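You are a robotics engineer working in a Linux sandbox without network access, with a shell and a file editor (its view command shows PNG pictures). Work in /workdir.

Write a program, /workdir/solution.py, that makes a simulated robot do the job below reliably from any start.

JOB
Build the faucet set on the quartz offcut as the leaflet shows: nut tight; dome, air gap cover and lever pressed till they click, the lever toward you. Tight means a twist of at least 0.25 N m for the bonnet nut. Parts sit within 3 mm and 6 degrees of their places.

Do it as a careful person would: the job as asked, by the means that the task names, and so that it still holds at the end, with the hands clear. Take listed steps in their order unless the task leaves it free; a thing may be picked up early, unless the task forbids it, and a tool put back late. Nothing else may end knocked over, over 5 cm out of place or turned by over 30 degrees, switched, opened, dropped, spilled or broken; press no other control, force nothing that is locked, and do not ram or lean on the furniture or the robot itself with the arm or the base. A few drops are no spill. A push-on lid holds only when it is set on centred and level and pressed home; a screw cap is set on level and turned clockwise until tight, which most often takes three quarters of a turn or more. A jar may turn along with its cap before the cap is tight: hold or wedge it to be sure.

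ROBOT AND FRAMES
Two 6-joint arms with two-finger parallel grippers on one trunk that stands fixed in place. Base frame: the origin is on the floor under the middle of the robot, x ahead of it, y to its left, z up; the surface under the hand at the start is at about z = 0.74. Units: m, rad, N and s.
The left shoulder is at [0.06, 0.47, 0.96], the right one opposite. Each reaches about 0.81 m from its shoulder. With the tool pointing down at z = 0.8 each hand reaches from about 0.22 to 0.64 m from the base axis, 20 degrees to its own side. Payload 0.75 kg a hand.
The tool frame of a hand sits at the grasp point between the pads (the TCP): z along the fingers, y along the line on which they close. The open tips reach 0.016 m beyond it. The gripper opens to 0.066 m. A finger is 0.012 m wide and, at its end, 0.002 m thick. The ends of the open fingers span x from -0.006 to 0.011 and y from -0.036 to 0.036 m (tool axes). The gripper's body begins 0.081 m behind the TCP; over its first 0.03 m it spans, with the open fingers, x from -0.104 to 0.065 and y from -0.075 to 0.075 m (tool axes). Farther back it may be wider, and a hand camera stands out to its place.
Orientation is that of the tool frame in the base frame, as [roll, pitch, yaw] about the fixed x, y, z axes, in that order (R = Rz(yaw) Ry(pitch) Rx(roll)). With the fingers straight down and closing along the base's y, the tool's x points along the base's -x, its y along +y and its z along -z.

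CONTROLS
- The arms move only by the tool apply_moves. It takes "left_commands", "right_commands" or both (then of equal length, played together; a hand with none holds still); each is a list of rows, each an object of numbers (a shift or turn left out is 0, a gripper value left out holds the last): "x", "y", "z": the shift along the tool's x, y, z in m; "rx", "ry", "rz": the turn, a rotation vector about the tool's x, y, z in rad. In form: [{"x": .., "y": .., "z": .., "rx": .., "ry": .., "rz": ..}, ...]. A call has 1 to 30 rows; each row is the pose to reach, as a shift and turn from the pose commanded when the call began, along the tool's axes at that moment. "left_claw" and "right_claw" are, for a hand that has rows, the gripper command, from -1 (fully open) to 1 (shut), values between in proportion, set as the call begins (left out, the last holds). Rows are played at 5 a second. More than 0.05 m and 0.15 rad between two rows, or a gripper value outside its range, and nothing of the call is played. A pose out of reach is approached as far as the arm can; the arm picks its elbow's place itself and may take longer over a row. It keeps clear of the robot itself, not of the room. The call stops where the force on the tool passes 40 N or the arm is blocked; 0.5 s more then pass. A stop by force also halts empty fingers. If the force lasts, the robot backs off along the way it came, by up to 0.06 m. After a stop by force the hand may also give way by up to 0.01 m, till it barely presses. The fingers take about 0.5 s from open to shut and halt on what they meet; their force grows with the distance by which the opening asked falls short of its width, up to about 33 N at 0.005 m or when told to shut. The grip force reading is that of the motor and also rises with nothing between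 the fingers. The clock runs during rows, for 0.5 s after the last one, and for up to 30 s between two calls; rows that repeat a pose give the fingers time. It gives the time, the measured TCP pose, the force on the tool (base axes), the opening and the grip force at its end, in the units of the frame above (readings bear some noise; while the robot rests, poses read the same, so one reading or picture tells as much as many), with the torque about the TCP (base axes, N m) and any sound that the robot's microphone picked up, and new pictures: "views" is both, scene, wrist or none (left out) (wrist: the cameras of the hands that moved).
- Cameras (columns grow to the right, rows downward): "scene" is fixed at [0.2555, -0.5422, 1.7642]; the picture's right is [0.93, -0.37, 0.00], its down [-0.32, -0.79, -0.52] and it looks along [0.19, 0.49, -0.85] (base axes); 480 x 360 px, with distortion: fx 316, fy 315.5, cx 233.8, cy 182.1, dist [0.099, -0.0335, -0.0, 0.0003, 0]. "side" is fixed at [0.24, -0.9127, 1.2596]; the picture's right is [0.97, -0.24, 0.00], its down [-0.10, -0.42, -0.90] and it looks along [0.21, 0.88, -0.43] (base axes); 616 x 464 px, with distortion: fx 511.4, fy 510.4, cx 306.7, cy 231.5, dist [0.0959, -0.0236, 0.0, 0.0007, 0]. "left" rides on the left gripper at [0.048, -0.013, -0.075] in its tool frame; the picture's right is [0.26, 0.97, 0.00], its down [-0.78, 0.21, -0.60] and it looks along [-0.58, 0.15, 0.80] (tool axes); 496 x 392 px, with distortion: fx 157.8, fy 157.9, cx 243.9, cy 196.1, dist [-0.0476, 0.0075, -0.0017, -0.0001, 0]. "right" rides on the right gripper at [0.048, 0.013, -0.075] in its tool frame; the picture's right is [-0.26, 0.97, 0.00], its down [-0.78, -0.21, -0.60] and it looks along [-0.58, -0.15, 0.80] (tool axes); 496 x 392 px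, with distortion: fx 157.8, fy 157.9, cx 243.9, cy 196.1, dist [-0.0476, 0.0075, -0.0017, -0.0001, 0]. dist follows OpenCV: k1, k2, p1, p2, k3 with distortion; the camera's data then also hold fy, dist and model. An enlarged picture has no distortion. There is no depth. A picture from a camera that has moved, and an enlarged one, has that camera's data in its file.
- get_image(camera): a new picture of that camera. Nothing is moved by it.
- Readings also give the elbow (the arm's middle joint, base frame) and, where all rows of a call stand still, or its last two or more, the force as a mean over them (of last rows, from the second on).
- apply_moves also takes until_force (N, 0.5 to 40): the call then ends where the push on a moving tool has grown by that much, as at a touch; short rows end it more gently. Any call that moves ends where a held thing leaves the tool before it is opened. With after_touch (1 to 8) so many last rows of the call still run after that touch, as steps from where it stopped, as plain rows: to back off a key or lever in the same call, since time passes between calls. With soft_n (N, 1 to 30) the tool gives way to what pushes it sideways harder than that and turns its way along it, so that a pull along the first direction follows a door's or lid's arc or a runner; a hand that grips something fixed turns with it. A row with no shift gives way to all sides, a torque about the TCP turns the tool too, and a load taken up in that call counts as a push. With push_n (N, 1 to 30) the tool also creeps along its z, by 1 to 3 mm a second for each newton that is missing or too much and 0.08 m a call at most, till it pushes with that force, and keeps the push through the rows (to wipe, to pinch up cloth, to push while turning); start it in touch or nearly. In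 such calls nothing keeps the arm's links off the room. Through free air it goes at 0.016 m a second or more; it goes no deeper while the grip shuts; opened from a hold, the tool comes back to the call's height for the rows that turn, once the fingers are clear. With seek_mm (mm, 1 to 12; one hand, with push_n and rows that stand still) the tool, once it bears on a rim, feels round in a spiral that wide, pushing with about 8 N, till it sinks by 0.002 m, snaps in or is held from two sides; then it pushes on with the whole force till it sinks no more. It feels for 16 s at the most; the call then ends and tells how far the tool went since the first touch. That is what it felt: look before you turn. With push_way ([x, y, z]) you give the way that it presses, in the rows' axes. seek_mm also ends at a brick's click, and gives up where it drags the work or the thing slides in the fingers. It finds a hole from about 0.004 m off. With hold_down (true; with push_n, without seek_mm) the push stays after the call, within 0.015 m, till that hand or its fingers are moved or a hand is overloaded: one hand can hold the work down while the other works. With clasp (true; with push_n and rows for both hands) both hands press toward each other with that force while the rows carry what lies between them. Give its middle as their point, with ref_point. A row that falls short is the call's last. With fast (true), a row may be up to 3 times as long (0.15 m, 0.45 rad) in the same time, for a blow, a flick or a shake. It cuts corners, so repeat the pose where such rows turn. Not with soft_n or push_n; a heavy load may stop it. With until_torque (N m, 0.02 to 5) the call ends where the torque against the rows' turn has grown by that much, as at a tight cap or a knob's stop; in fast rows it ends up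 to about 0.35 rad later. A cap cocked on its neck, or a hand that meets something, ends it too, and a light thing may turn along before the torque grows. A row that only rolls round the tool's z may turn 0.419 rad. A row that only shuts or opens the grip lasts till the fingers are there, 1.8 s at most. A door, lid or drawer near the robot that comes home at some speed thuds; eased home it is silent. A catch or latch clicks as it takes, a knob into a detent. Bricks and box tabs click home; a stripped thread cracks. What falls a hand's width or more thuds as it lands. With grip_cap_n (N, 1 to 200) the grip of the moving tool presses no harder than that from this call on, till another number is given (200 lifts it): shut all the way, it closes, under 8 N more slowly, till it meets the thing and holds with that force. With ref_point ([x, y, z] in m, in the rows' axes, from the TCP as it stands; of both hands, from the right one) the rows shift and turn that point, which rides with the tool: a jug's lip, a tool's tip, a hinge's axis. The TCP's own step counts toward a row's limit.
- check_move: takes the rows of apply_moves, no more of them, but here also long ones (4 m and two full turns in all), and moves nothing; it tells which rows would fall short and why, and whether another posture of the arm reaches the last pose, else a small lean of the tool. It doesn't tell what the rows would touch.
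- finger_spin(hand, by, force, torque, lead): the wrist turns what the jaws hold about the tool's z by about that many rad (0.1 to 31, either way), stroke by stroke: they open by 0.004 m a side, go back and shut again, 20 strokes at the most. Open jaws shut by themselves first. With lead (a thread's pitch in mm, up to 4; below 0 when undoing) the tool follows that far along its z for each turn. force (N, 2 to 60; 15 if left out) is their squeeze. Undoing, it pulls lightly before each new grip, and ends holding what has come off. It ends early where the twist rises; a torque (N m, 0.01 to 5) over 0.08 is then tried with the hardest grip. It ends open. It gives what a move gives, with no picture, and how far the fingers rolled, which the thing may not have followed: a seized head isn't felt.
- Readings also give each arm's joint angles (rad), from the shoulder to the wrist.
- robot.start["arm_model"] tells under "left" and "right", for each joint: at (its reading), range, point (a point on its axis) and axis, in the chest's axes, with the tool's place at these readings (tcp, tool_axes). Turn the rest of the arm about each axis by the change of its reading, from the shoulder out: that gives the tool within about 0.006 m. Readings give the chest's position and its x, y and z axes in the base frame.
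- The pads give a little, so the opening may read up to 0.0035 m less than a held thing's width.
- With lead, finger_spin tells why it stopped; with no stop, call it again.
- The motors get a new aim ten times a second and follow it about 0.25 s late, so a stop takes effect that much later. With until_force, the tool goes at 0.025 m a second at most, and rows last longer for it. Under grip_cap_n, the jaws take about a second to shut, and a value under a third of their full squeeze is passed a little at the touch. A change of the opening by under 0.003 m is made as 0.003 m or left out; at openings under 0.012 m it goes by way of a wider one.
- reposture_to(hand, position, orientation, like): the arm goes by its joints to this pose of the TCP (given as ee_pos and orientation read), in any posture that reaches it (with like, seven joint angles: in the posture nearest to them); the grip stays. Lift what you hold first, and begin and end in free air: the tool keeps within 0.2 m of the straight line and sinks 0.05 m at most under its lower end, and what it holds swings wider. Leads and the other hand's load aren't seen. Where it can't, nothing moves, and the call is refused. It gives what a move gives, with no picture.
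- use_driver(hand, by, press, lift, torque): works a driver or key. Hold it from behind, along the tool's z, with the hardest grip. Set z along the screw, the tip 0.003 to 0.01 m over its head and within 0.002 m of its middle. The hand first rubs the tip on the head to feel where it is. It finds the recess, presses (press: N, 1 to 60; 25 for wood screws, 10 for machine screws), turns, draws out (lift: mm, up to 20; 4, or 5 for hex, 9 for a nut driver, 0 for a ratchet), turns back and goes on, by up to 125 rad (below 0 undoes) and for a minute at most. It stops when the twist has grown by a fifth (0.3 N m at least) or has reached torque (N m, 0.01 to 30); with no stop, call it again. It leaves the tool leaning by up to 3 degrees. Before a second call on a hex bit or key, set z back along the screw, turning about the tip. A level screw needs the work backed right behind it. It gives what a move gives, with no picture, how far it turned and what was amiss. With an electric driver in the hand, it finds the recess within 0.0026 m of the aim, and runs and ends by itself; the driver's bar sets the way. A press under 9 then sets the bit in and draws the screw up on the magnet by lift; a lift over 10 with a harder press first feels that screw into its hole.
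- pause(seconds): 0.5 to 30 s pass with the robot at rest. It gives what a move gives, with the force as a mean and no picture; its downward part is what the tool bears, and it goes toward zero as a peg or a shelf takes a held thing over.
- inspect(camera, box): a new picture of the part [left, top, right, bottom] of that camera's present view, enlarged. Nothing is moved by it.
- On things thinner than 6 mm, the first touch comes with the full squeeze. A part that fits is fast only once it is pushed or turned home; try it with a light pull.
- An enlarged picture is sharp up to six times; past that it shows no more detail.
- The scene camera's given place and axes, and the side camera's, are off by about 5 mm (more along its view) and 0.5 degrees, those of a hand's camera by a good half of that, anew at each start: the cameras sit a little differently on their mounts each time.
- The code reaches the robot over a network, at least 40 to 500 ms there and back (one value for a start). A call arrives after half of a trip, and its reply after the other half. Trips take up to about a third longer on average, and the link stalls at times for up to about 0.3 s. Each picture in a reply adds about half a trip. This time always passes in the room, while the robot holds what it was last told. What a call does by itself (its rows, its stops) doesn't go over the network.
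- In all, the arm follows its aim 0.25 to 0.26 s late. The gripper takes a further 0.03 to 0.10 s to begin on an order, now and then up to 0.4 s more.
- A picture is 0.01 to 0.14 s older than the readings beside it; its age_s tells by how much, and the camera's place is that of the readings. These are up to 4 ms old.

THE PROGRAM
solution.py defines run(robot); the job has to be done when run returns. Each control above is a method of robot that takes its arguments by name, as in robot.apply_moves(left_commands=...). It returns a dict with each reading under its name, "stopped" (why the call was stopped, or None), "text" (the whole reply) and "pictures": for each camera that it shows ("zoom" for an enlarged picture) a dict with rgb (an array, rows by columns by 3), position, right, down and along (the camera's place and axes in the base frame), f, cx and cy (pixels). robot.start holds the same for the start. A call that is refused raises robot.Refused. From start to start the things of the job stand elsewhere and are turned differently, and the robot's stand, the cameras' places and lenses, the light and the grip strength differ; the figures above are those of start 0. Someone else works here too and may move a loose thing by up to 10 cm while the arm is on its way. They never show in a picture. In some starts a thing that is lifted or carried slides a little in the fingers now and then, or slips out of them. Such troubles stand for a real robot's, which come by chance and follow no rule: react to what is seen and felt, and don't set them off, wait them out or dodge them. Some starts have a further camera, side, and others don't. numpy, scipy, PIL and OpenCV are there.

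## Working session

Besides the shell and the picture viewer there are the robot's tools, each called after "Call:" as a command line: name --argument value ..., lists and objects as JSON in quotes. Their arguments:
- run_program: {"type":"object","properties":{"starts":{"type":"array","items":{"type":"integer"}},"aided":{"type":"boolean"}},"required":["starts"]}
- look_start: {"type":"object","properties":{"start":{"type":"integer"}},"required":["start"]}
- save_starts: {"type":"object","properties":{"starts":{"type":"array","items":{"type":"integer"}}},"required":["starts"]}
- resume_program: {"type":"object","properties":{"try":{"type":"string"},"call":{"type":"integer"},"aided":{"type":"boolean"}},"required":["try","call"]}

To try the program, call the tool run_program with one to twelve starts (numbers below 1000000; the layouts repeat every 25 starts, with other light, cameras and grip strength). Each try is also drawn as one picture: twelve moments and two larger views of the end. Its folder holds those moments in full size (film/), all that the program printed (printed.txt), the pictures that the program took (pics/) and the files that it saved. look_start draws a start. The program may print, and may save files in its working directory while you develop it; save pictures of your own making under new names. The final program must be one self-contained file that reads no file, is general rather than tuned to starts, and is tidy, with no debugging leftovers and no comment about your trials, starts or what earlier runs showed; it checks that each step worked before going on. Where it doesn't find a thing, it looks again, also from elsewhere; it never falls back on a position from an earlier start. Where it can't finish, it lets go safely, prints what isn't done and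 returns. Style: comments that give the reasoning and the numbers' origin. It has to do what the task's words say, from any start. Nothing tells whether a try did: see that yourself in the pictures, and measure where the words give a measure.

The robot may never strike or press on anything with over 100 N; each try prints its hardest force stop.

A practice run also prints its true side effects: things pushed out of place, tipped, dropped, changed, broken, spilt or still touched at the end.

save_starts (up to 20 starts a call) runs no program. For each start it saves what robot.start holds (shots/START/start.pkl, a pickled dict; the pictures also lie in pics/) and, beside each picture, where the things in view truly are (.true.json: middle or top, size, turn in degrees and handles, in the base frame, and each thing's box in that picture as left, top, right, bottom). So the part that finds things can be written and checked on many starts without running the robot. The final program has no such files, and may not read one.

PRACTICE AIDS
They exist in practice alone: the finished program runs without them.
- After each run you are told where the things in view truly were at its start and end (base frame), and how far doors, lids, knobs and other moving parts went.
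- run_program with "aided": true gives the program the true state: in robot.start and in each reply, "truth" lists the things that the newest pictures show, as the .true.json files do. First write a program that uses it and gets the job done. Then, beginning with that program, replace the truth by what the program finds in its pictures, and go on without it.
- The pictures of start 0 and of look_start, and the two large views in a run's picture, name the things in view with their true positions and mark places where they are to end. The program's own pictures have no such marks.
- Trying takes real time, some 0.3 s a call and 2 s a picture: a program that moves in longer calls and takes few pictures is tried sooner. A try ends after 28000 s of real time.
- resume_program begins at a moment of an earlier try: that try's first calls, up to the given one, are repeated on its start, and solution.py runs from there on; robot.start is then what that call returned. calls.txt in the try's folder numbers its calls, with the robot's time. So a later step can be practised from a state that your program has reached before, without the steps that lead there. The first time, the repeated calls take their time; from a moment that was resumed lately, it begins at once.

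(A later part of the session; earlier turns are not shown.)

```bash
cd /workdir; cat src/g_plan.py src/j_run.py; cat dev.py sh.py cl.py
```

```text
# ----------------------------------------------------------------------------
# The workplace: what stands in the way, ways round it, and plans to bring a
# part to its seat
# ----------------------------------------------------------------------------

# A carry: by which arm and grasp, where to, and whether that is the seat.
Leg = namedtuple("Leg", "arm grasp site final")


class Workplace:
    def __init__(self, robot):
        self.robot = robot
        self.arms = [Arm(robot, "left"), Arm(robot, "right")]
        self.parts = kit()
        self.leaflet = [(LEAFLET, pose(y * Y)) for y in (-0.2, 0.2)]     # till it is found: wherever it may be
        # The part in a hand: which, its pose in the tool's frame, and the grasp that was aimed at.
        self.held, self.hold, self.grasp, self.holder = None, None, None, None

    def scene(self, without=None):
        """Everything solid, as (shape, pose)."""
        parts = [(part.shape, part.T) for part in self.parts if part.T is not None and part is not without]
        return [(SLAB, IDENTITY), (STANDS, IDENTITY)] + self.leaflet + parts

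    def cloud(self, without=None):
        return np.vstack([apply(T, shape.cloud) for shape, T in self.scene(without)])

    @staticmethod
    def headroom(arm, tools, opening=WIDEST):
        """How far the hand is above the board or the table, and off the robot's own base."""
        corners = np.vstack([fingers(round(opening / MM)).hull[::12], arm.palm.hull[::4]]
                            + [hull.corners for hull in arm.palm.solids + fingers(round(opening / MM), 2).solids])
        points = corners @ tools[..., :3, :3].swapaxes(-1, -2) + tools[..., None, :3, 3]
        # By check_move, the arm keeps the hand beyond x = 0.2 m or above z = 0.85 m.
        x, _, z = np.moveaxis(apply(arm.root @ inverse(arm.base), points), -1, 0)
        return np.minimum(points[..., 2] - floor(points), np.maximum(x - 0.205, z - 0.855)).min(-1)

    @staticmethod
    def room(arm, tool, cloud, opening=WIDEST, limit=0.04):
        """How far the hand is from the nearest point of the cloud."""
        return gap(fingers(round(opening / MM)).solids + arm.palm.solids, tool, cloud, limit)

    def route(self, arm, goal, opening):
        """The risk and the corners of the safest way to a posture. The arm is raised
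        at the shoulder as far as it takes to pass over everything; under an
        overhang it steps aside first."""
        def clearances(q):
            tools = arm.tool(q)
            room = np.minimum([self.room(arm, tool, cloud, opening) for tool in tools], self.headroom(arm, tools))
            if self.held and arm is self.holder:
                points = np.array([apply(tool @ self.hold, self.held.shape.cloud[::5]) for tool in tools])
                room = np.minimum(room, np.minimum(tree.query(points, distance_upper_bound=0.05)[0],
                                                   points[..., 2] - floor(points)).min(1))
            return room

        def risk(corners):
            """The share of the clearance wanted that is missing at the worst spot."""
            q = np.vstack([np.linspace(a, b, 2 + int(np.abs((b - a) * [1, 1, 1, 0.4, 0.4, 0.4]).max() / 0.025))
                           for a, b in pairwise(corners)])
            # The ends may be tight; elsewhere 25 mm cover the lag and corners cut.
            wanted = np.minimum((tight - 3 * MM + 0.25 * norm(arm.tool(q)[:, None, :3, 3] - places)).min(1), 25 * MM)
            return ((wanted - clearances(q)) / (np.maximum(wanted, 0) + 5 * MM)).max()

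        def lifted(q, height):
            place = arm.tool(q)[:3, 3]
            return q - np.eye(6)[1] * max(height - place[2], 0) / norm((place - arm.base[:3, 3])[:2])

        def way_out(end):
            if risk([end, lifted(end, 0.21)]) < 0.15:
                return end
            steps = arm.joints(moved(arm.tool(end), 0.045 * np.vstack([spin(Z, YAWS[2::3])[..., 0], Z])))
            return min([end, *steps[awkwardness(steps) < np.inf]], key=lambda q: risk([end, q, lifted(q, 0.21)]))

        cloud, ends = self.cloud(self.held), np.array([arm.q, goal])
        tree, least, best = cKDTree(cloud), np.inf, None
        tight, places = clearances(ends), arm.tool(ends)[:, :3, 3]
        for aside in False, True:
            first, last = map(way_out, ends) if aside else ends
            for height in -1, 0.06, 0.11, 0.16, 0.21, 0.27:
                corners = np.array([ends[0], first, lifted(first, height), lifted(last, height), last, ends[1]])
                if least > 0:
                    least, best = min((least, best), (risk(corners), corners), key=lambda choice: choice[0])
            if least < 0.15:
                break
        if aside: note("   risky", risk=least, aside=[bool(np.any(best[0] != best[1])), bool(np.any(best[4] != best[5]))], tight=tight * 1000)
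        return least, [corner for before, corner in pairwise(best) if np.any(corner != before)] or [goal]

    def travel(self, arm, goal, opening=None):
        """Goes to a posture, with the other arm drawn back; slowly if the way is narrow."""
        for other in self.arms:
            if other is not arm and not other.parked and goal is not PARKED:
                self.travel(other, PARKED)
        if not arm.aim_known:
            with suppress(self.robot.Refused):
                arm.synchronise()
        risk, corners = self.route(arm, goal, max(arm.width, opening or 0))
        arm.follow(corners, speed=0.2 if risk < 0.35 else 0.07, rest=1, opening=opening)
        if np.abs(arm.q - goal).max() > 0.1:
            raise Trouble(f"the {arm.side} arm falls short")

    def viewpoints(self, arm, point, distances, slants=(0, 20, 40, 55)):
        """Postures, best first, from which the hand camera sees a point past its
        fingers: it does along the tool's z."""
        azimuth = bearing(point - arm.base[:3, 3])
        distance, slant, turn, roll = (grid.ravel() for grid in np.meshgrid(
            distances, np.array(slants) * DEG, np.arange(-90, 91, 30) * DEG, [0, -0.8, 0.8]))
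        R = pointing(azimuth + turn, slant - 0.1, roll)
        eyes = point - distance[:, None] * (R @ unit([-0.1, 0, 1]))
        tools = pose(eyes - R @ arm.mount[:3, 3], R)
        q = arm.joints(tools)
        cost = awkwardness(q) + 0.1 * np.abs(turn) + 0.1 * np.abs(roll) + distance
        cloud = self.cloud(self.held)
        for k in np.argsort(cost):
            if (np.isfinite(cost[k]) and self.headroom(arm, tools[k]) > 0.04 and self.room(arm, tools[k], cloud) > 0.035
                    and unhidden(eyes[k], point[None], self.leaflet)[0]):
                yield q[k]

    def stagings(self, part):
        """Free places to set a part down for a new grip: near the middle of each
        arm's reach, and between the two, where the other arm can take over."""
        tree = cKDTree(self.cloud(part)[:, :2])
        spots = np.array([(x, y, 0) for x in (-205, -100, -40, 20) for y in range(-400, 401, 40)]) * MM
        spots[:, 2] = floor(spots)
        poses = []
        for anchor in apply(self.arms[1].base @ inverse(self.arms[1].root), [(0.34, 0, 0), (0.42, 0.3, 0), (0.42, -0.3, 0)]):
            found = 0
            for spot in spots[np.argsort(norm((spots - anchor)[:, :2]))]:
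                free = []
                for T in (pose(spot, spin(Z, yaw)) @ rest for rest in part.rests() for yaw in YAWS):
                    points = apply(T, part.shape.cloud[::7])
                    low = points[points[:, 2] < spot[2] + 14 * MM]
                    margin = low[:, None] + 8 * MM * np.array([X, -X, Y, -Y])
                    if (tree.query(points[:, :2])[0].min() > 25 * MM and np.all(floor(margin) == spot[2])
                            and low[:, 0].min() > TABLE_EDGE * MM + 0.03 and not part.overhung(T)):
                        free.append(T)
                poses += free
                found += bool(free)
                if found == 2:
                    break
        return poses

    def efforts(self, arm, tools, rise, opening):
        """The awkwardness of tool poses and of lifting from them; endless where
        the hand would be in the table."""
        effort = np.full(len(tools), np.inf)
        for rows in np.array_split(np.flatnonzero(tools[:, 2, 2] < 0.2), 1 + len(tools) // 3000):
            effort[rows] = awkwardness(arm.joints(tools[rows]))
            rows = rows[np.isfinite(effort[rows])]
            effort[rows] = (effort[rows] + awkwardness(arm.joints(raised(tools[rows], rise[rows])))) / 2
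            effort[rows[self.headroom(arm, tools[rows], opening) < -0.7 * MM]] = np.inf
        return effort + 0.4 * angle_between(tools[:, :3, 2], -Z) ** 2

    def makeshifts(self, part):
        """Grasps for a part that lies badly, far off or hemmed in: on any of its
        bands and up to 22 degrees askew. They only serve to fetch it."""
        R = pointing(*(grid.ravel() for grid in np.meshgrid(YAWS, TILTS[4:11], np.arange(-90, 91, 15) * DEG)))
        cloud, grasps = self.cloud(part), []
        cloud = cloud[norm(cloud - part.middle) < 0.3]
        for hold in part.bands * bool(part.weight):
            askew = np.abs(R[:, :, 1] @ part.T[:3, :3] @ hold.axis)
            for pad in PAD, PINCH:
                tools, opening = pose(apply(part.T, hold.centre) - R @ pad, R), min(2 * hold.radius + 0.012, WIDEST)
                for arm in self.arms:
                    cost = self.efforts(arm, tools, np.full(len(R), part.lift), opening) + 8 * askew ** 2 + 4 * R[:, 2, 1] ** 2
                    good = (grasp for k in np.argsort(cost) if cost[k] < np.inf and askew[k] < 0.38
                            and self.room(arm, tools[k], cloud, opening, 6 * MM) > MM
                            for grasp in grasps_on(part.shape, hold, part.T[:3, :3].T @ R[k], pad, 1.5 + 16 * askew[k] ** 2,
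                                                   firm=False, spare=12, up=part.T[2, :3]) if not grasp.back)
                    grasps += islice(good, 12)
        return grasps

    def plan(self, part, shunned=(), direct=True):
        """The first leg of the cheapest way to the seat, if there is one with up to
        two stops for a new grip. A part in the hand starts out with the grip as it is."""
        grasps = part.grasps + ([self.grasp._replace(pose=inverse(self.hold))] if self.held else [])
        cost, leg = self.search(part, grasps, [], shunned, direct)
        # A leg costs 2, so a stop can only pay against a dearer plan.
        if cost > 4.5:
            grasps = grasps if self.held else grasps + self.makeshifts(part)
            cost, leg = self.search(part, grasps, self.stagings(part), shunned, direct)
        return leg

    def search(self, part, grasps, stagings, shunned, direct):
        """Reach is worked out for all grasps at all sites at once. Collisions take
        longer, so only the plan in the lead is checked for them, till one stays
        in the lead."""
        poses, pads, widths, openings, costs, firm, backs = map(np.array, zip(*grasps))
        yaws = [0] if part.facing == "keyed" else YAWS
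        sites = np.array([self.holder.tool() @ self.hold if self.held else part.T]
                         + [part.seat @ pose(R=spin(Z, yaw)) for yaw in yaws] + stagings)
        final = np.arange(1, 1 + len(yaws))
        rise = np.full(len(sites), part.lift)
        rise[final] = part.clear - part.seat[2, 3] + 12 * MM
        drop = overreach(poses) * firm * (np.arange(len(sites)) > 0)[:, None]
        # Round parts give the same tool pose many times over; each is judged once.
        keys = (sites.swapaxes(1, 2) @ np.sin(np.arange(16) ** 2).reshape(4, 4)).reshape(-1, 16) @ poses.reshape(-1, 16).T
        _, first, same = np.unique((keys + drop).round(11), return_index=True, return_inverse=True)
        same = same.reshape(keys.shape)

        def tools(k):
            s, g = divmod(first[k], len(grasps))
            return raised(sites[s] @ poses[g], drop[s, g])

        chunks = np.array_split(np.arange(len(first)), 1 + len(first) // 10000)
        cost = np.array([np.concatenate([self.efforts(arm, tools(k), rise[first[k] // len(grasps)], openings.max())
                                         for k in chunks])[same] for arm in self.arms]) + costs / 2
        # A pinch hardly resists turning about the line between the fingertips.
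        offset = part.centre - (poses[:, :3, :3] @ pads[..., None])[..., 0] - poses[:, :3, 3]
        cost += (part.weight * (sites[:, 2, :3] @ np.cross(poses[:, :3, 1], offset).T) / 0.015) ** 2
        cost[:, final] += np.where(firm, 0, np.inf)
        if part.facing == "swivels":
            cost[:, final] += (0.6 * (np.abs(yaws) > 0.01) + 0.6 * np.abs(part.misturn(yaws)))[:, None]
        starts = sites[0] @ poses
        cost[:, 0] += 4 * starts[:, 2, 1] ** 2       # the fingers come down best when they close level
        cost[:, 0, backs * sites[0, 2, 2] > 9 * MM] = np.inf
        for arm, tool in shunned:
            cost[self.arms.index(arm), 0] += 1.5 * (norm(rotvec(inverse(starts) @ tool)) < 20 * DEG)
        checked = set()
        if self.held:
            a = self.arms.index(self.holder)
            cost[:, 0] = np.inf
            cost[a, 0, -1] = 0
            checked.add((a, same[0, -1]))

        # What the part will rest on is left out: the fingertips are meant to come close to it.
        cloud = self.cloud(part)
        aside = norm(cloud[:, :2] - part.seat[:2, 3])
        tree = cKDTree(cloud[(aside > 0.035) & (cloud[:, 2] > MM)])
        cloud = cloud[(aside > 0.05) | (cloud[:, 2] > max(part.seat[2, 3], 0) + MM)]
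        for s in final:
            cost[:, s] += np.inf if tree.query(apply(sites[s], part.shape.cloud))[0].min() < 8 * MM else 0

        while True:
            total, legs = self.cheapest(cost, final, direct)
            fresh = {(a, same[s, g]): g for a, g, *ends in legs for s in ends if (a, same[s, g]) not in checked}
            if not legs:
                return total, None
            if not fresh:
                note("   plan", legs=[(self.arms[a].side, "" if firm[g] else "makeshift", int(np.arccos(-(sites[s0] @ poses[g])[2, 2]) / DEG), int(np.arccos(-(sites[s1] @ poses[g])[2, 2]) / DEG), (sites[s1][:2, 3] * 1000).round().tolist(), int(bearing(sites[s1][:3, 0]) / DEG), round(cost[a, s0, g], 1), round(cost[a, s1, g], 1)) for a, g, s0, s1 in legs])
                a, g, _, s = legs[0]
                return total, Leg(self.arms[a], grasps[g], sites[s], s in final)
            for (a, k), g in fresh.items():
                near = cloud[norm(cloud - apply(tools(k), -0.08 * Z)) < 0.2]
                stages = [(raised(tools(k) @ pose(-back * Z), height), opening) for height in (0, 0.015, 0.035)
                          for back, opening in {(0, widths[g]), (0, openings[g]), (backs[g], openings[g])}]
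                room = min(self.room(self.arms[a], tool, near, opening, 6 * MM) for tool, opening in stages)
                cost[a, same == k] += np.inf if room < -0.5 * MM else 3 * (1 - room / (6 * MM)) ** 2
            checked |= set(fresh)

    @staticmethod
    def cheapest(cost, final, direct):
        """The least cost and its legs (arm, grasp, from, to), for costs by arm, site and grasp; site 0 is the start."""
        best, least = [], np.inf
        resting, history = np.r_[0, np.full(cost.shape[1] - 1, np.inf)], []
        for _ in range(3):
            taking = resting[:, None] + cost
            origin = taking.argmin(1)
            arriving = (taking.min(1)[:, None] + cost + 2).transpose(1, 0, 2).reshape(cost.shape[1], -1)
            history.append((origin, arriving.argmin(1)))
            resting = arriving.min(1)
            if resting[final].min() < least and (direct or len(history) > 1):
                site, least, best = final[resting[final].argmin()], resting[final].min(), []
                for origin, choice in reversed(history):
                    a, g = divmod(choice[site], cost.shape[2])
                    best.insert(0, (a, g, origin[a, g], site))
                    site = origin[a, g]
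            resting[:final[-1] + 1] = np.inf
        return least, best

    def sweep(self, part, grasps, turn):
        """The arm and grasp that can turn a mounted part farthest about its axis,
        up to the given turn, and how far that is."""
        steps = np.linspace(0, turn, 2 + int(abs(turn) / (5 * DEG)))
        tools = (part.T @ pose(R=spin(Z, steps)))[:, None] @ np.array([grasp.pose for grasp in grasps])
        cloud, choices = self.cloud(part), []
        for arm in self.arms:
            effort = awkwardness(arm.joints(tools)).T
            for g, count in enumerate(np.cumprod(effort < 0.9, 1).sum(1)):
                if count > 1:
                    choices.append((effort[g, :count].mean() + grasps[g].cost - count / 4, arm, g, count))
        for _, arm, g, count in sorted(choices, key=lambda choice: choice[0]):
            if all(self.room(arm, tool, cloud, grasps[g].opening, 6 * MM) > 3 * MM for tool in tools[:count, g]):
                return arm, grasps[g], steps[count - 1]
        raise Trouble(f"no hand can turn the {part.name}")


def run(robot):
    hands = Hands(robot)
    try:
        hands.prepare()
        hands.build()
        print("The faucet set is built.")
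    except (Trouble, robot.Refused) as trouble:
        print(f"Stopped: {trouble}.")
        print("Not done:", ", ".join(part.name for part in hands.parts if not part.mounted) or "the last check")
    hands.withdraw()
import glob,pickle,sys,time,json
for _f in sorted(glob.glob('/workdir/src/*.py')):
    exec(compile(open(_f).read(),_f,'exec'))
from mont import mont
SHAPES = {id(v): k for k, v in list(globals().items()) if isinstance(v, Shape)}
VERB=[0]
def note(tag,picture=None,items=(),**v):
    if VERB[0]: print(tag,v)
np.set_printoptions(precision=3,suppress=True,linewidth=200)
def draw(pic,items,scale=2,text='',im=None,crop=None):
    im=cv2.resize(cv2.cvtColor(pic.rgb,cv2.COLOR_RGB2BGR),None,fx=scale,fy=scale,interpolation=cv2.INTER_CUBIC)
    cols=[(0,0,255),(0,255,0),(255,0,255),(255,255,0),(0,160,255),(255,0,0)]
    for k,(sh,T) in enumerate(items):
        _,px,nr,w,_=pic.contour(sh,T,limit=3000)
        for u in (px+0.5)*scale-0.5: cv2.circle(im,(int(u[0]*8),int(u[1]*8)),6,cols[k%6],-1,cv2.LINE_AA,3)
    if text: cv2.putText(im,text,(3,14),0,0.5,(0,255,255),1)
    return im
def load(run):
    L=pickle.load(open(f'/workdir/runs/{run}/log.pkl','rb')); out=[]
    for d in L:
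        p=Picture(d); p.d=d; out.append(p)
    return out
def grid(pic,O,U,V,ur,vr,ppm=8,text=''):
    """picture resampled on the plane O+uU+vV (mm), with a grid"""
    u=np.arange(ur[0],ur[1],1/ppm); v=np.arange(vr[1],vr[0],-1/ppm)
    P=O+MM*(u[None,:,None]*U+v[:,None,None]*V)
    im=cv2.remap(cv2.cvtColor(pic.rgb,cv2.COLOR_RGB2BGR),pic.project(P).astype(np.float32),None,cv2.INTER_CUBIC); o=im.copy()
    for a in range(int(np.ceil(ur[0]/5))*5,int(ur[1]),5):
        x=int(round((a-ur[0])*ppm)); cv2.line(o,(x,0),(x,im.shape[0]),(0,0,255) if a%10==0 else (255,128,0),1)
    for a in range(int(np.ceil(vr[0]/5))*5,int(vr[1]),5):
        y=int(round((vr[1]-a)*ppm)); cv2.line(o,(0,y),(im.shape[1],y),(0,0,255) if a%10==0 else (255,128,0),1)
    im=cv2.addWeighted(im,0.7,o,0.3,0)
    for a in range(int(np.ceil(ur[0]/10))*10,int(ur[1]),10): cv2.putText(im,str(a),(int((a-ur[0])*ppm)+1,im.shape[0]-3),0,0.35,(0,255,255),1)
    for a in range(int(np.ceil(vr[0]/10))*10,int(vr[1]),10): cv2.putText(im,str(a),(1,int((vr[1]-a)*ppm)-1),0,0.35,(0,255,255),1)
    cv2.putText(im,text,(30,12),0,0.45,(0,255,255),1)
    return im
from scipy.spatial import cKDTree
def coarse(pic,sh,T,reach=30,step=2):
    """shift across the view that puts the contour on edges"""
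    _,px,nr,w,_=pic.contour(sh,T,limit=150)
    g=np.mgrid[-reach:reach+1:step,-reach:reach+1:step].reshape(2,-1).T
    dx=cv2.GaussianBlur(pic.dx,(0,0),1.5); dy=cv2.GaussianBlur(pic.dy,(0,0),1.5)
    at=px[None]+g[:,None]; a=sample(dx,at); b=sample(dy,at)
    nx,ny=nr[None,:,0,None],nr[None,:,1,None]
    ac=norm(a*nx+b*ny); al=norm(b*nx-a*ny)
    s=((ac-al)/(ac+al+0.015)*pic.inside(at))@w
    d=g[s.argmax()]; c=apply(T,sh.middle); z=(c-pic.eye)@pic.T[:3,2]
    return moved(T,pic.T[:3,:2]@d*z/pic.f)
def shapefit(build,P,free,obs,widths=(4,3,2,1.5,1.2),sig=1.0):
    """obs: list of [pic,T,prior,T0]"""
    P=dict(P)
    for width in widths:
        sh=build(P); pert=[]
        for k in free:
            Q=dict(P); Q[k]+=0.002; s2=build(Q)
            i=cKDTree(np.c_[s2.edges[:,:3],1e-3*(s2.edges[:,6:9]+s2.edges[:,9:12])]).query(np.c_[sh.edges[:,:3],1e-3*(sh.edges[:,6:9]+sh.edges[:,9:12])])[1]
            d=(s2.edges[i,:3]-sh.edges[:,:3])/0.002; d[norm(d)>0.01]=0; pert.append(d)
        n=len(obs); m=len(free); rowsJ=[];W=[];O=[];S=[]
        H0=np.zeros((6*n+m,)*2); g0=np.zeros(6*n+m)
        for a,(pic,T,prior,T0) in enumerate(obs):
            pts,px,nr,w,rows=pic.contour(sh,T,limit=1000)
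            J=np.zeros((len(pts),6*n+m)); Jp=pic.motion(pts,nr,T[:3,3]); J[:,6*a:6*a+6]=Jp
            for b,d in enumerate(pert): J[:,6*n+b]=np.sum(Jp[:,:3]*(d[rows]@T[:3,:3].T),1)
            o,s=pic.edges_across(px,nr,int(2.5*width)+2); rowsJ.append(J);W.append(w*min(1,150/w.sum()));O.append(o);S.append(s)
            H0[6*a:6*a+6,6*a:6*a+6]=prior; g0[6*a:6*a+6]=prior@difference(T,T0)
        H0[6*n:,6*n:]=np.eye(m)/sig**2
        J,W,O,S=map(np.concatenate,(rowsJ,W,O,S)); st=np.zeros(6*n+m)
        for w in np.linspace(width,max(1,0.6*width),6):
            pull=S**2*np.exp(-0.5*((O-(J@st)[:,None])/w)**2); tot=pull.sum(1); tr=W*tot/(tot+0.12)/(0.5*w)**2
            H=H0+J.T@(tr[:,None]*J); st=np.linalg.solve(H,J.T@(tr*(pull*O).sum(1)/(tot+1e-9))-g0)
        for a,o in enumerate(obs): o[1]=moved(o[1],st[6*a:6*a+3],st[6*a+3:6*a+6])
        for b,k in enumerate(free): P[k]+=st[6*n+b]
    sd=np.sqrt(np.diag(np.linalg.inv(H))[6*n:])
    print(' '.join(f'{k}={P[k]:.2f}({s:.2f})' for k,s in zip(free,sd)))
    return P
def hough(obs,at,rr,zr,ppm=8,text='',occl=None):
    r=np.arange(rr[0],rr[1],1/ppm*2)+1e-3; z=np.arange(zr[1],zr[0],-1/ppm*2); acc=np.zeros((len(z),len(r)))
    t=np.arange(48)*2*np.pi/48; c=np.c_[np.cos(t),np.sin(t),0*t]; tg=np.c_[-np.sin(t),np.cos(t),0*t]
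    for o in obs:
        pic,T=o[:2]
        P=(np.array(at)+r[None,:,None,None]*c+z[:,None,None,None]*Z)*MM
        u=pic.project(apply(T,P)); d=unit(pic.project(apply(T,P+1e-4*tg))-u)
        a=sample(pic.dx,u); b=sample(pic.dy,u); nx,ny=d[...,1,None],-d[...,0,None]
        ac=norm(a*nx+b*ny); al=norm(b*nx-a*ny); s=np.maximum(ac-2*al,0)/(ac+0.04)*pic.inside(u)
        acc+=s.mean(-1)*min(1,pic.f/norm(apply(T,np.array(at)*MM)-pic.eye)/3000)
    from scipy.ndimage import maximum_filter
    pk=np.argwhere((acc==maximum_filter(acc,5))&(acc>0.45*acc.max())); pk=sorted(pk,key=lambda i:-acc[tuple(i)])[:14]
    print(text,' '.join(f'({r[j]:.1f},{z[i]:.1f}:{acc[i,j]/acc.max():.2f})' for i,j in pk))
    im=cv2.resize((acc/acc.max()*255).astype(np.uint8),None,fx=2,fy=2); im=cv2.applyColorMap(im,cv2.COLORMAP_INFERNO)
    for a in range(int(np.ceil(rr[0]/5))*5,int(rr[1]),5): cv2.putText(im,'|'+str(a),(int((a-rr[0])*ppm)-1,im.shape[0]-3),0,0.35,(0,255,0),1)
    for a in range(int(np.ceil(zr[0]/5))*5,int(zr[1]),5): cv2.putText(im,'_'+str(a),(1,int((zr[1]-a)*ppm)-1),0,0.35,(0,255,0),1)
    return im
def side_grid(pic,T,at,ur,vr,ppm=8,text='',axis=Z):
    """plane through the axis, facing the camera; v is true height for points in that plane"""
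    O=apply(T,np.array(at)*MM); V=T[:3,:3]@axis; U=unit(np.cross(V,pic.eye-O))
    return grid(pic,O,U,V,ur,vr,ppm,text+f' el={90-angle_between(V,pic.eye-O)/DEG:.0f}')
def readT(p):
    r=p.d['read']; cam=p.d['cam']; return pose(r[cam+'_ee_pos'],Rotation.from_euler('xyz',r[cam+'_orientation']).as_matrix())
def pack(ims,out,W=1900):
    rows=[[]]
    for i in ims:
        if sum(j.shape[1]+4 for j in rows[-1])+i.shape[1]>W: rows.append([])
        rows[-1].append(i)
    H=sum(max(i.shape[0] for i in r)+4 for r in rows); o=np.zeros((H,max(sum(j.shape[1]+4 for j in r) for r in rows),3),np.uint8); y=0
    for r in rows:
        x=0
        for i in r: o[y:y+i.shape[0],x:x+i.shape[1]]=i; x+=i.shape[1]+4
        y+=max(i.shape[0] for i in r)+4
    cv2.imwrite(out,o)
class FakeRobot:
    def __init__(s,n): s.start=pickle.load(open(f'/workdir/shots/{n}/start.pkl','rb'))
def things(n):
    T={}
    for f in glob.glob(f'/workdir/shots/{n}/pics/*.true.json'):
        for t in json.load(open(f))['things']: T[(t['name'],tuple(t['centre']))]=t
    return list(T.values())
def truthpose(part,t,S):
    """pose in the slab frame of an upright part from a truth entry"""
    R=spin(Z,(t['yaw']+90)*DEG); c=np.array(t['centre'])-S
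    return pose(c-R@part.shape.middle,R)
NAMES={'base ring':'base ring','lower bearing ring':'bearing ring','upper bearing ring':'bearing ring','spout':'swivel spout','cartridge':'faucet cartridge','nut':'bonnet nut','dome':'dome cover','lever':'faucet lever','air gap cover':'air gap cover','soap pump':'soap pump'}
def unpickle(path):
    out=[]
    with open(path,'rb') as f:
        while True:
            try: out.append(pickle.load(f))
            except EOFError: return out
def shp(n): return globals()[n] if isinstance(n,str) else fingers(n[1])
def rdir(run): return sorted(glob.glob(f'/workdir/runs/{run}*'))[0]
def logs(run,idx=None):
    L=unpickle(rdir(run)+'/log.pkl'); out={}
    for k in (range(len(L)) if idx is None else idx):
        d=L[k]; d['rgb']=cv2.imdecode(d['jpg'],1); p=Picture(d); p.q=d['q']; p.tag=d['tag']; p.scene=[(shp(n),T) for n,T in d['scene']]; p.items=[(shp(n),T) for n,T in d['items']]; out[k]=p
    return out
def slab_of(n):
    th=things(n%25); return np.array([t for t in th if t['name']=='quartz offcut'][0]['centre'])-[0,0,.0095]
RUNS=sorted(r.split('/')[-1] for r in glob.glob('/workdir/runs/014_*'))
def runstart(run): return int(run.split('start')[-1])
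def truths(run):
    st=pickle.load(open(rdir(run)+'/cp_survey.pkl','rb'))['start']; th=st['truth']; S=slab_of(runstart(run)); out={}
    for name,tn in NAMES.items():
        c=sorted([t for t in th if t['name']==tn],key=lambda t:t['centre'][1]); t=dict(c[-1 if name.startswith('upper') else 0]); t['c']=np.array(t['centre'])-S; out[name]=t
    return out
from dev import *
# usage: sh.py RUN scale nitems idx...
run,scale,n=sys.argv[1],float(sys.argv[2]),int(sys.argv[3]); L=logs(run,[int(a) for a in sys.argv[4:]])
pack([draw(p,p.items[:n],scale,p.tag) for p in L.values()],'v/a.png',2020)
from dev import *
# usage: cl.py RUN from to [side]: calls with readings
C=unpickle(rdir(sys.argv[1])+'/calls.pkl'); lo,hi=int(sys.argv[2]),int(sys.argv[3])
for n,name,kw,r,t in C:
    if lo<=n<=hi:
        if name=='inspect': print(n,'inspect'); continue
        s='left' if 'left_commands' in kw or kw.get('hand')=='left' else 'right'
        rows=kw.get(s+'_commands',[]); last=np.array(list(rows[-1].values()))*1000 if rows else None
        print(n,name[:5],s[0],len(rows),last.round(0) if rows else '',{k:v for k,v in kw.items() if 'commands' not in k},'pos',np.array(r[s+'_ee_pos'])*1000,'q',np.array(r[s+'_joint angles'])[[0,1,3,4,5,6]],'F',r[s+'_ft_force'],'M',r[s+'_moment'],'w',r[s+'_width'],r['stopped'] or '', [l for l in r['text'].split('\n') if not l.startswith(('left','right','clock','chest'))])
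```

```bash
cd /workdir; sed -n '/^\[14[0-9]\]/,$p' runs/025_start236/notes.txt | cut -c1-220 | head -90
```

```text
[140] #54 sight lower bearing ring ev=23.84 like=1.43 off=[-0.1 -0.   0.7 -7.8 -7.8  1.7]
[143] at grasp off=[-0.5  0.8  0.2  3.2 -2.9  5.7]
[144] gripped width=50.90 wanted=54.00 force=33.20
[146] #55 held lower bearing ring ev=21.95 off=[ 0.7  0.4 -0.7  3.3  7.9 -4. ] w=50.90
[146]    plan legs=[(right  12 12 [0.00 0.00] -90 0.00 0.30)]
[147]    -> stopped=stopped in row 20 (right hand): the held thing left the tool; the commanded pose is now the measured one heard=None
[147] TROUBLE what=stopped in row 20 (right hand): the held thing left the tool; the commanded pose is now the measured one
[152] #56 seat lower bearing ring ev=19.88 slab=[ 0.7 -0.  -0.2  1.8  1.1 -1.4]
[154] #57 seat lower bearing ring ev=26.80 slab=[-0.8  0.2 -0.2  0.5  0.3 -3.3]
[154] #58 mounted lower bearing ring ev=5.42 T=[  0.2  -0.2  61.1  -2.4  -0.6 -89.1]
[154] #59 mounted lower bearing ring ev=5.42 T=[  0.2  -0.2  61.1  -2.4  -0.6 -89.1]
[154]    plan legs=[(right  19 21 [0.00 0.00] -150 0.20 0.20)]
[156] #60 sight lower bearing ring ev=4.31 like=0.42 off=[ -0.1 -11.5   2.  -17.1  40.2  78.7]
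[156] TROUBLE what=the lower bearing ring isn't where it was
[160] #61 seat lower bearing ring ev=22.75 slab=[ 0.4 -0.  -0.1  1.4  1.1  0.8]
[162] #62 seat lower bearing ring ev=26.93 slab=[-0.5  0.1  0.2  1.4  0.5  1. ]
[162] #63 mounted lower bearing ring ev=5.42 T=[  0.6   0.   59.2  -0.3   1.2 -90.2]
[162] #64 mounted lower bearing ring ev=5.42 T=[  0.6   0.   59.2  -0.3   1.2 -90.2]
[162]    plan legs=[(right  21 21 [0.00 0.00] -90 0.20 0.20)]
[164] #65 sight lower bearing ring ev=3.79 like=0.39 off=[ 14.2   2.3  -3.2  70.6 -21.4 163.4]
[164] TROUBLE what=the lower bearing ring isn't where it was
[168] #66 seat lower bearing ring ev=24.15 slab=[ 0.8  0.2 -0.2  1.2  0.7 -0.4]
[170] #67 seat lower bearing ring ev=29.51 slab=[-1.  -0.1  0.4  3.   1.7  3.1]
[170] #68 mounted lower bearing ring ev=5.61 T=[  0.6   0.1  59.    0.4   1.  -91.1]
[170] #69 mounted lower bearing ring ev=5.61 T=[  0.6   0.1  59.    0.4   1.  -91.1]
[170]    plan legs=[(right  22 21 [0.00 0.00] -119 0.20 0.20)]
[172] #70 sight lower bearing ring ev=4.01 like=0.34 off=[ 11.1   4.9   0.7 -77.9 -11.6 -65.7]
[172] TROUBLE what=the lower bearing ring isn't where it was
[176] #71 seat lower bearing ring ev=22.44 slab=[ 0.1  0.3 -0.   1.   1.5 -0.9]
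[178] #72 seat lower bearing ring ev=28.48 slab=[-0.2  0.1  0.1  0.9  0.7 -1.2]
[178] #73 mounted lower bearing ring ev=5.11 T=[  0.7  -0.1  58.8  -0.6   0.8 -91.4]
[178] #74 mounted lower bearing ring ev=5.11 T=[  0.7  -0.1  58.8  -0.6   0.8 -91.4]
[178]    plan legs=[(right  21 21 [0.00 0.00] -59 0.20 0.20)]
[180] #75 sight lower bearing ring ev=2.90 like=0.56 off=[  3.1  -1.8  -4.2 -35.6 -92.1  21.1]
[180] TROUBLE what=the lower bearing ring isn't where it was
[184] #76 seat lower bearing ring ev=24.04 slab=[ 0.7 -0.1 -0.3  0.8  0.6  1. ]
[186] #77 seat lower bearing ring ev=29.43 slab=[-0.9  0.   0.3  0.8  1.7 -0.8]
[186] #78 mounted lower bearing ring ev=5.46 T=[  0.6  -0.   59.2  -0.7   0.4 -92.2]
[186] #79 mounted lower bearing ring ev=5.46 T=[  0.6  -0.   59.2  -0.7   0.4 -92.2]
[186]    plan legs=[(right  36 37 [0.00 0.00] -90 0.30 0.30)]
[188] #80 sight lower bearing ring ev=4.46 like=0.53 off=[ 23.6  -4.3  -3.7 -16.3 -21.6  28.1]
[188] TROUBLE what=the lower bearing ring isn't where it was
[192] #81 seat lower bearing ring ev=23.78 slab=[ 0.5  0.2 -0.5  2.9  0.2  1.4]
[194] #82 seat lower bearing ring ev=28.53 slab=[-0.9  0.3  0.1  0.9  1.9 -0.9]
[194] #83 mounted lower bearing ring ev=5.06 T=[  0.7  -0.   59.1  -0.6   0.3 -90.5]
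[194] #84 mounted lower bearing ring ev=5.06 T=[  0.7  -0.   59.1  -0.6   0.3 -90.5]
[194]    plan legs=[(right  36 37 [0.00 0.00] -90 0.30 0.30)]
[196] #85 sight lower bearing ring ev=2.46 like=0.54 off=[-1.  -0.9  0.  43.1 16.2 44.5]
[196] TROUBLE what=the lower bearing ring isn't where it was
[200] #86 seat lower bearing ring ev=24.16 slab=[ 0.9  0.3 -0.4  3.9  0.5  1. ]
[202] #87 seat lower bearing ring ev=27.84 slab=[-0.6 -0.2  0.2  2.4  1.5  0. ]
[202] #88 mounted lower bearing ring ev=5.74 T=[  0.8   0.1  59.   -0.1   0.3 -90.5]
[202] #89 mounted lower bearing ring ev=5.74 T=[  0.8   0.1  59.   -0.1   0.3 -90.5]
[202]    plan legs=[(right  36 37 [0.00 0.00] -150 0.30 0.30)]
[204] #90 sight lower bearing ring ev=4.49 like=0.60 off=[ 15.1  18.4  -4.    7.9 -13.6  74.2]
[204] TROUBLE what=the lower bearing ring isn't where it was
[208] #91 seat lower bearing ring ev=23.33 slab=[ 0.6  1.1  0.2  1.1  1.  -4.2]
[210] #92 seat lower bearing ring ev=27.32 slab=[-1.2 -0.5  0.3  1.3  1.5  2.4]
[210] #93 mounted lower bearing ring ev=5.83 T=[  0.6   0.   58.8   0.5   2.3 -91.4]
[210] #94 mounted lower bearing ring ev=5.83 T=[  0.6   0.   58.8   0.5   2.3 -91.4]
[210]    plan legs=[(right  35 37 [0.00 0.00] -59 0.40 0.30)]
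[212] #95 sight lower bearing ring ev=5.43 like=0.58 off=[ 16.6 -14.6  -4.2 -38.3 -19.7  11.5]
[212] TROUBLE what=the lower bearing ring isn't where it was
[216] #96 seat lower bearing ring ev=23.56 slab=[ 0.8 -0.2 -0.3  0.4  0.8  1.3]
[218] #97 seat lower bearing ring ev=27.39 slab=[-0.7  0.3  0.2  1.7  1.3 -0.9]
[218] #98 mounted lower bearing ring ev=5.78 T=[  0.7   0.1  58.9  -0.1   1.4 -89.7]
[218] #99 mounted lower bearing ring ev=5.78 T=[  0.7   0.1  58.9  -0.1   1.4 -89.7]
[218]    plan legs=[(right  14 15 [0.00 0.00] -14 0.40 0.40)]
[221] #100 sight lower bearing ring ev=4.03 like=0.93 off=[ -5.4   3.4  -1.5  48.2   6.7 133.7]
[223] #101 sight lower bearing ring ev=6.84 like=0.96 off=[  1.8   1.3   0.2 104.7 -21.2 126.4]
[228] at grasp off=[ 0.   0.3  0.9 -0.2 -0.3  1.5]
[229] gripped width=44.20 wanted=54.00 force=33.10
[229] TROUBLE what=the lower bearing ring isn't properly between the fingers
[234] #102 seat lower bearing ring ev=24.01 slab=[ 0.2  0.8  0.1 -0.3  3.2 -2.4]
[236] #103 seat lower bearing ring ev=23.99 slab=[-0.6 -0.3  0.2  0.6  2.8  1.6]
[236] #104 mounted lower bearing ring ev=5.57 T=[  0.7  -0.1  58.4  -1.   -0.3 -75.4]
[236] #105 mounted lower bearing ring ev=5.57 T=[  0.7  -0.1  58.4  -1.   -0.3 -75.4]
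[236]    plan legs=[(right  36 37 [0.00 0.00] -105 0.40 0.30)]
[238] #106 sight lower bearing ring ev=3.42 like=0.57 off=[  13.7    6.7   -0.1  -24.6  -98.  -134.6]
[238] TROUBLE what=the lower bearing ring isn't where it was
[242] #107 seat lower bearing ring ev=22.64 slab=[ 0.4  0.  -0.2  0.3  0.7 -3.6]
[244] #108 seat lower bearing ring ev=28.79 slab=[-1.1 -0.1 -0.2 -0.5  2.7  3.3]
[244] #109 mounted lower bearing ring ev=5.71 T=[  0.5  -0.1  59.2  -0.2   1.2 -76.2]
[244] #110 mounted lower bearing ring ev=5.71 T=[  0.5  -0.1  59.2  -0.2   1.2 -76.2]
[244]    plan legs=[(right  15 15 [0.00 0.00] -75 0.40 0.40)]
[246] #111 sight lower bearing ring ev=6.00 like=0.88 off=[-0.7  0.4 -1.  80.7 -8.6 30.5]
[248] #112 sight lower bearing ring ev=5.57 like=0.93 off=[ -0.3   0.7   1.4  56.1  -3.9 -79.8]
[252] at grasp off=[-0.4 -0.2 -0.4 -1.3  1.3  2. ]
[253] gripped width=42.60 wanted=54.00 force=33.00
[253] TROUBLE what=the lower bearing ring isn't properly between the fingers
```

```bash
cd /workdir; awk -F'[][]' '$2>=660 && $2<=740' runs/025_start234/notes.txt | cut -c1-220
```

```text
[661] #231 sight soap pump ev=7.01 like=1.21 off=[-0.4 -0.1  0.9 31.8 -5.4  3.3]
[665] at grasp off=[ 0.4 -0.2  0.5  0.4 -1.5  1.5]
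[666] gripped width=24.80 wanted=25.80 force=33.50
[668] #232 held soap pump ev=8.22 off=[-0.3 -0.8 -0.6  0.5 10.3  6.1] w=24.80
[668]    plan legs=[(right  21 70 [0.00 -95.00] 90 0.00 4.00)]
[668]    plan legs=[(right  21 70 [0.00 -95.00] 90 0.00 4.00)]
[670] #233 held soap pump ev=5.38 off=[ -1.2  -0.6   2.8   2.3 -37.1 -14.3] w=24.80
[670] #234 seat soap pump ev=9.13 slab=[-0.1  0.3 -1.7 -5.7 -6.7  3.5]
[672] settled off=[-0.1 -0.2  0.3  8.3  4.5 -7.9]
[673] down z=14.00 off=[-0.4 -1.5 -2.5  1.7  0.8 -8.7] F=[0.  2.4 3.7]
[674] down z=10.00 off=[ 1.  -0.6  0.1  1.3  2.9 -3.6] F=[-6.1 -5.   4.2]
[675] down z=6.00 off=[ 1.5 -0.7  3.3  3.2 -6.2 -0. ] F=[2.7 1.2 4.3]
[676] #235 held soap pump ev=4.66 off=[ 0.  -0.   0.  -1.4  4.  -1.2] w=24.80
[676] #236 seat soap pump ev=6.88 slab=[-0.5  0.2 -0.8 -2.9 -0.2 -0.5]
[677] down z=-3.62 off=[ 0.3 -1.5 -0.6 -2.1  2.1 -3.5] F=[-0.5 -1.4  4.5]
[678] down z=-13.25 off=[ 0.6 -0.4  0.  -1.3  5.1 -2.6] F=[-3.6 -5.2  4.8]
[679] down z=-22.88 off=[ 0.8 -0.7 -0.3 -0.3  3.1 -1.9] F=[-3.5 -4.9  4.5]
[680] down z=-32.50 off=[ 1.5 -0.4  2.4  5.9 -7.  -5.1] F=[-6.9 -6.9  6.2]
[681] press N=5.00 z=29.40 F=[-1.7 -1.   5.3] w=24.80
[682] press N=10.00 z=29.42 F=[-2.5 -2.  12.3] w=24.80
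[686]    risky risk=-0.02 aside=[True False] tight=[10.4 40. ]
[688] #237 seat soap pump ev=7.41 slab=[ 0.7  0.1  0.1  1.2 -1.8 -3.7]
[690] #238 seat soap pump ev=12.66 slab=[ 0.6  0.2 -0.4 -2.  -0.9 -1. ]
[690] #239 mounted soap pump ev=7.52 T=[  0.6   1.8 -32.2   1.4  -1.3  95. ]
[690] #240 mounted soap pump ev=7.52 T=[  0.6   1.8 -32.2   1.4  -1.3  95. ]
[690] swivel arm=right turn=-94.98
[692] #241 sight soap pump ev=5.11 like=1.21 off=[  -2.8   -7.8  -10.  -159.8   25.8  -20.3]
[694] #242 sight soap pump ev=7.53 like=1.26 off=[ -5.   -5.4  -4.3 -54.7  78.8 -38.2]
[698] at grasp off=[ 0.2  0.3  0.8  3.8 -2.3 -3.3]
[699] gripped width=20.60 wanted=25.80 force=9.80
[710]    risky risk=0.44 aside=[False False] tight=[-8. 40.]
[712] #243 seat soap pump ev=0.72 slab=[ 0.4 -0.4  0.1  2.6  2.8  1.8]
[714] #244 seat soap pump ev=0.01 slab=[-0.   0.8  0.3  0.4 -0.3  2.3]
[714] #245 mounted soap pump ev=0.95 T=[  0.1   0.2 -45.2  -2.2  -3.4   0.8]
[714] #246 mounted soap pump ev=0.95 T=[  0.1   0.2 -45.2  -2.2  -3.4   0.8]
[714] TROUBLE what=the soap pump doesn't show on its post
[718] #247 seat spout ev=1.58 slab=[-0.   0.7  0.3 -2.1  0.2  1.8]
[720] #248 seat spout ev=0.50 slab=[ 0.6 -0.8  0.3 -0.8  0.1 -0.9]
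[720] #249 mounted spout ev=2.17 T=[ 0.5  0.9 17.3  2.8  0.2 -3.5]
[720] #250 mounted spout ev=2.17 T=[ 0.5  0.9 17.3  2.8  0.2 -3.5]
[720] TROUBLE what=the spout doesn't show on its post
[724] #251 seat spout ev=1.34 slab=[ 0.1  0.6  0.4 -2.1  0.6  1.1]
[726] #252 seat spout ev=0.28 slab=[-0.  -0.5  0.2 -0.6  0.6 -0.2]
[726] #253 mounted spout ev=2.38 T=[ 0.2  0.4 17.8  2.3 -0.3 -6.5]
[726] #254 mounted spout ev=2.38 T=[ 0.2  0.4 17.8  2.3 -0.3 -6.5]
[726] TROUBLE what=the spout doesn't show on its post
[730] #255 seat spout ev=1.18 slab=[-0.6  0.4  0.2 -1.7  1.  -0. ]
[732] #256 seat spout ev=0.52 slab=[ 0.9 -0.5 -0.   0.4  0.3 -0.6]
[732] #257 mounted spout ev=2.35 T=[-0.5 -0.3 17.8  2.3 -0.3 -6.7]
[732] #258 mounted spout ev=2.35 T=[-0.5 -0.3 17.8  2.3 -0.3 -6.7]
[732] TROUBLE what=the spout doesn't show on its post
```

```bash
cd /workdir; timeout 200 python sh.py 025_start236 1.2 1 58 59 60 100; cp v/a.png v/b.png; timeout 200 python sh.py 025_start234 1.2 2 239 240 241 242;  timeout 100 python cl.py 025_start234 690 712 | cut -c1-260
```

```text
690 inspect
691 apply r 19 [    4.    37.    61.  -542.   319. -1928.] {'right_claw': -1.0} pos [ 527.3 -205.8  896.8] q [ 0.503  0.705  1.045  0.033  1.382 -0.901] F [-9.8, -5.4, 0.2] M [-0.11, 0.1, -0.06] w 0.0658  []
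692 inspect
693 apply r 5 [ -7.   3.  17.   8. 167.  29.] {'right_claw': -0.2727272727272727} pos [ 528.4 -201.5  879.7] q [ 0.555  0.833  0.874 -0.094  1.536 -0.805] F [-13.5, -9.8, -1.6] M [0.13, -0.07, 0.1] w 0.0416  []
694 inspect
695 apply r 5 [  0.  -5.  16. -71.  69.  34.] {} pos [ 531.  -200.8  864.4] q [ 0.555  0.976  0.658 -0.098  1.703 -0.789] F [-16.1, -10.3, -1.3] M [0.07, -0.09, 0.1] w 0.0416  []
696 apply r 4 [ -1.   1.   3.   4. -16.   3.] {} pos [ 530.6 -200.   855.2] q [ 0.555  0.976  0.691 -0.093  1.669 -0.787] F [11.4, 7.6, -0.4] M [-0.1, 0.04, 0.08] w 0.0416  []
697 apply r 2 [ 1. -2. -3.  9. -1.  3.] {} pos [ 530.8 -201.7  851.2] q [ 0.552  0.974  0.707 -0.093  1.655 -0.787] F [19.3, 12.5, -1.6] M [-0.04, 0.08, 0.09] w 0.0416  []
698 apply r 2 [-1.  2.  0.  0.  3. -7.] {} pos [ 530.  -202.1  851.4] q [ 0.552  0.967  0.719 -0.093  1.648 -0.785] F [19.1, 12.2, -2.5] M [-0.05, 0.11, 0.08] w 0.0416  []
699 apply r 6 [0. 0. 0. 0. 0. 0.] {'grip_cap_n': 12, 'right_claw': 1.0} pos [ 530.4 -203.1  854.9] q [ 0.552  0.962  0.719 -0.098  1.651 -0.782] F [13.9, 9.0, 0.1] M [-0.07, 0.17, 0.02] w 0.0206  []
700 apply r 25 [   4.   -4.    3.   -3.    7. 1661.] {} pos [ 517.6 -169.4  860.5] q [ 0.611  0.953  0.71  -0.084  1.632  0.808] F [13.3, 16.9, 2.9] M [-0.44, -1.1, 2.09] w 0.0224  []
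701 apply r 3 [ 2. -2. 13. 32. 20. -5.] {} pos [ 517.7 -169.4  860.5] q [ 0.613  0.953  0.712 -0.086  1.63   0.813] F [-10.1, 2.5, 3.4] M [1.29, -2.68, 2.33] w 0.0227  []
702 apply r 2 [ 1.  0.  6.  8.  7. -1.] {} pos [ 517.6 -169.6  860.6] q [ 0.613  0.953  0.71  -0.086  1.632  0.813] F [-10.1, 1.7, 8.1] M [1.05, -2.29, 2.06] w 0.0227  []
703 apply r 2 [-0.  0. -0. -0.  0.  0.] {} pos [ 517.6 -169.5  860.7] q [ 0.613  0.953  0.71  -0.086  1.634  0.813] F [-10.4, 1.3, 6.9] M [1.34, -2.22, 1.91] w 0.0227  []
704 apply r 2 [-0.  0. -0. -0. -0.  0.] {} pos [ 517.5 -169.6  860.7] q [ 0.613  0.953  0.709 -0.086  1.634  0.813] F [-10.6, 0.9, 7.5] M [1.32, -2.21, 1.91] w 0.0227  []
705 apply r 2 [ 0. -0.  0.  0.  0. -0.] {} pos [ 517.5 -169.6  860.7] q [ 0.613  0.955  0.709 -0.086  1.634  0.813] F [-10.5, 1.9, 8.4] M [1.33, -2.18, 1.86] w 0.0227  []
706 apply r 2 [-0.  0.  0.  0. -0.  0.] {} pos [ 517.6 -169.5  860.8] q [ 0.613  0.958  0.7   -0.086  1.641  0.813] F [-16.7, -5.4, 6.3] M [2.65, -3.58, 2.17] w 0.0227  []
707 apply r 2 [-0.  0. -0. -0. -0.  0.] {} pos [ 517.5 -169.6  860.9] q [ 0.613  0.958  0.7   -0.086  1.642  0.813] F [-14.9, -2.3, 7.7] M [1.99, -2.82, 2.01] w 0.0231  []
708 apply r 2 [-0.  0. -0. -0.  0.  0.] {} pos [ 517.4 -169.7  861. ] q [ 0.613  0.958  0.7   -0.086  1.644  0.813] F [-13.2, -1.6, 8.0] M [1.77, -2.58, 1.94] w 0.0231  []
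709 apply r 2 [0. 0. 0. 0. 0. 0.] {'right_claw': -0.2727272727272727} pos [ 514.4 -171.2  861.2] q [ 0.613  0.958  0.7   -0.082  1.66   0.834] F [-1.9, 10.4, 13.3] M [0.66, -1.4, 1.08] w 0.042  []
710 apply r 9 [  31.   28.  -53.  -39.  -35. -107.] {} pos [ 517.4 -166.5  889.1] q [ 0.616  1.019  0.489 -0.086  1.822  0.827] F [-16.0, -11.6, -1.3] M [0.13, -0.03, -0.03] w 0.042  []
711 apply r 17 [  34.  -97.  -32. -351. -616. -694.] {'right_claw': -1.0} pos [ 462.8 -243.4  935.3] q [ 0.503  0.136  1.915  0.038  0.586 -0.065] F [8.8, 5.3, -1.3] M [-0.07, 0.14, -0.07] w 0.0661  []
712 inspect
```

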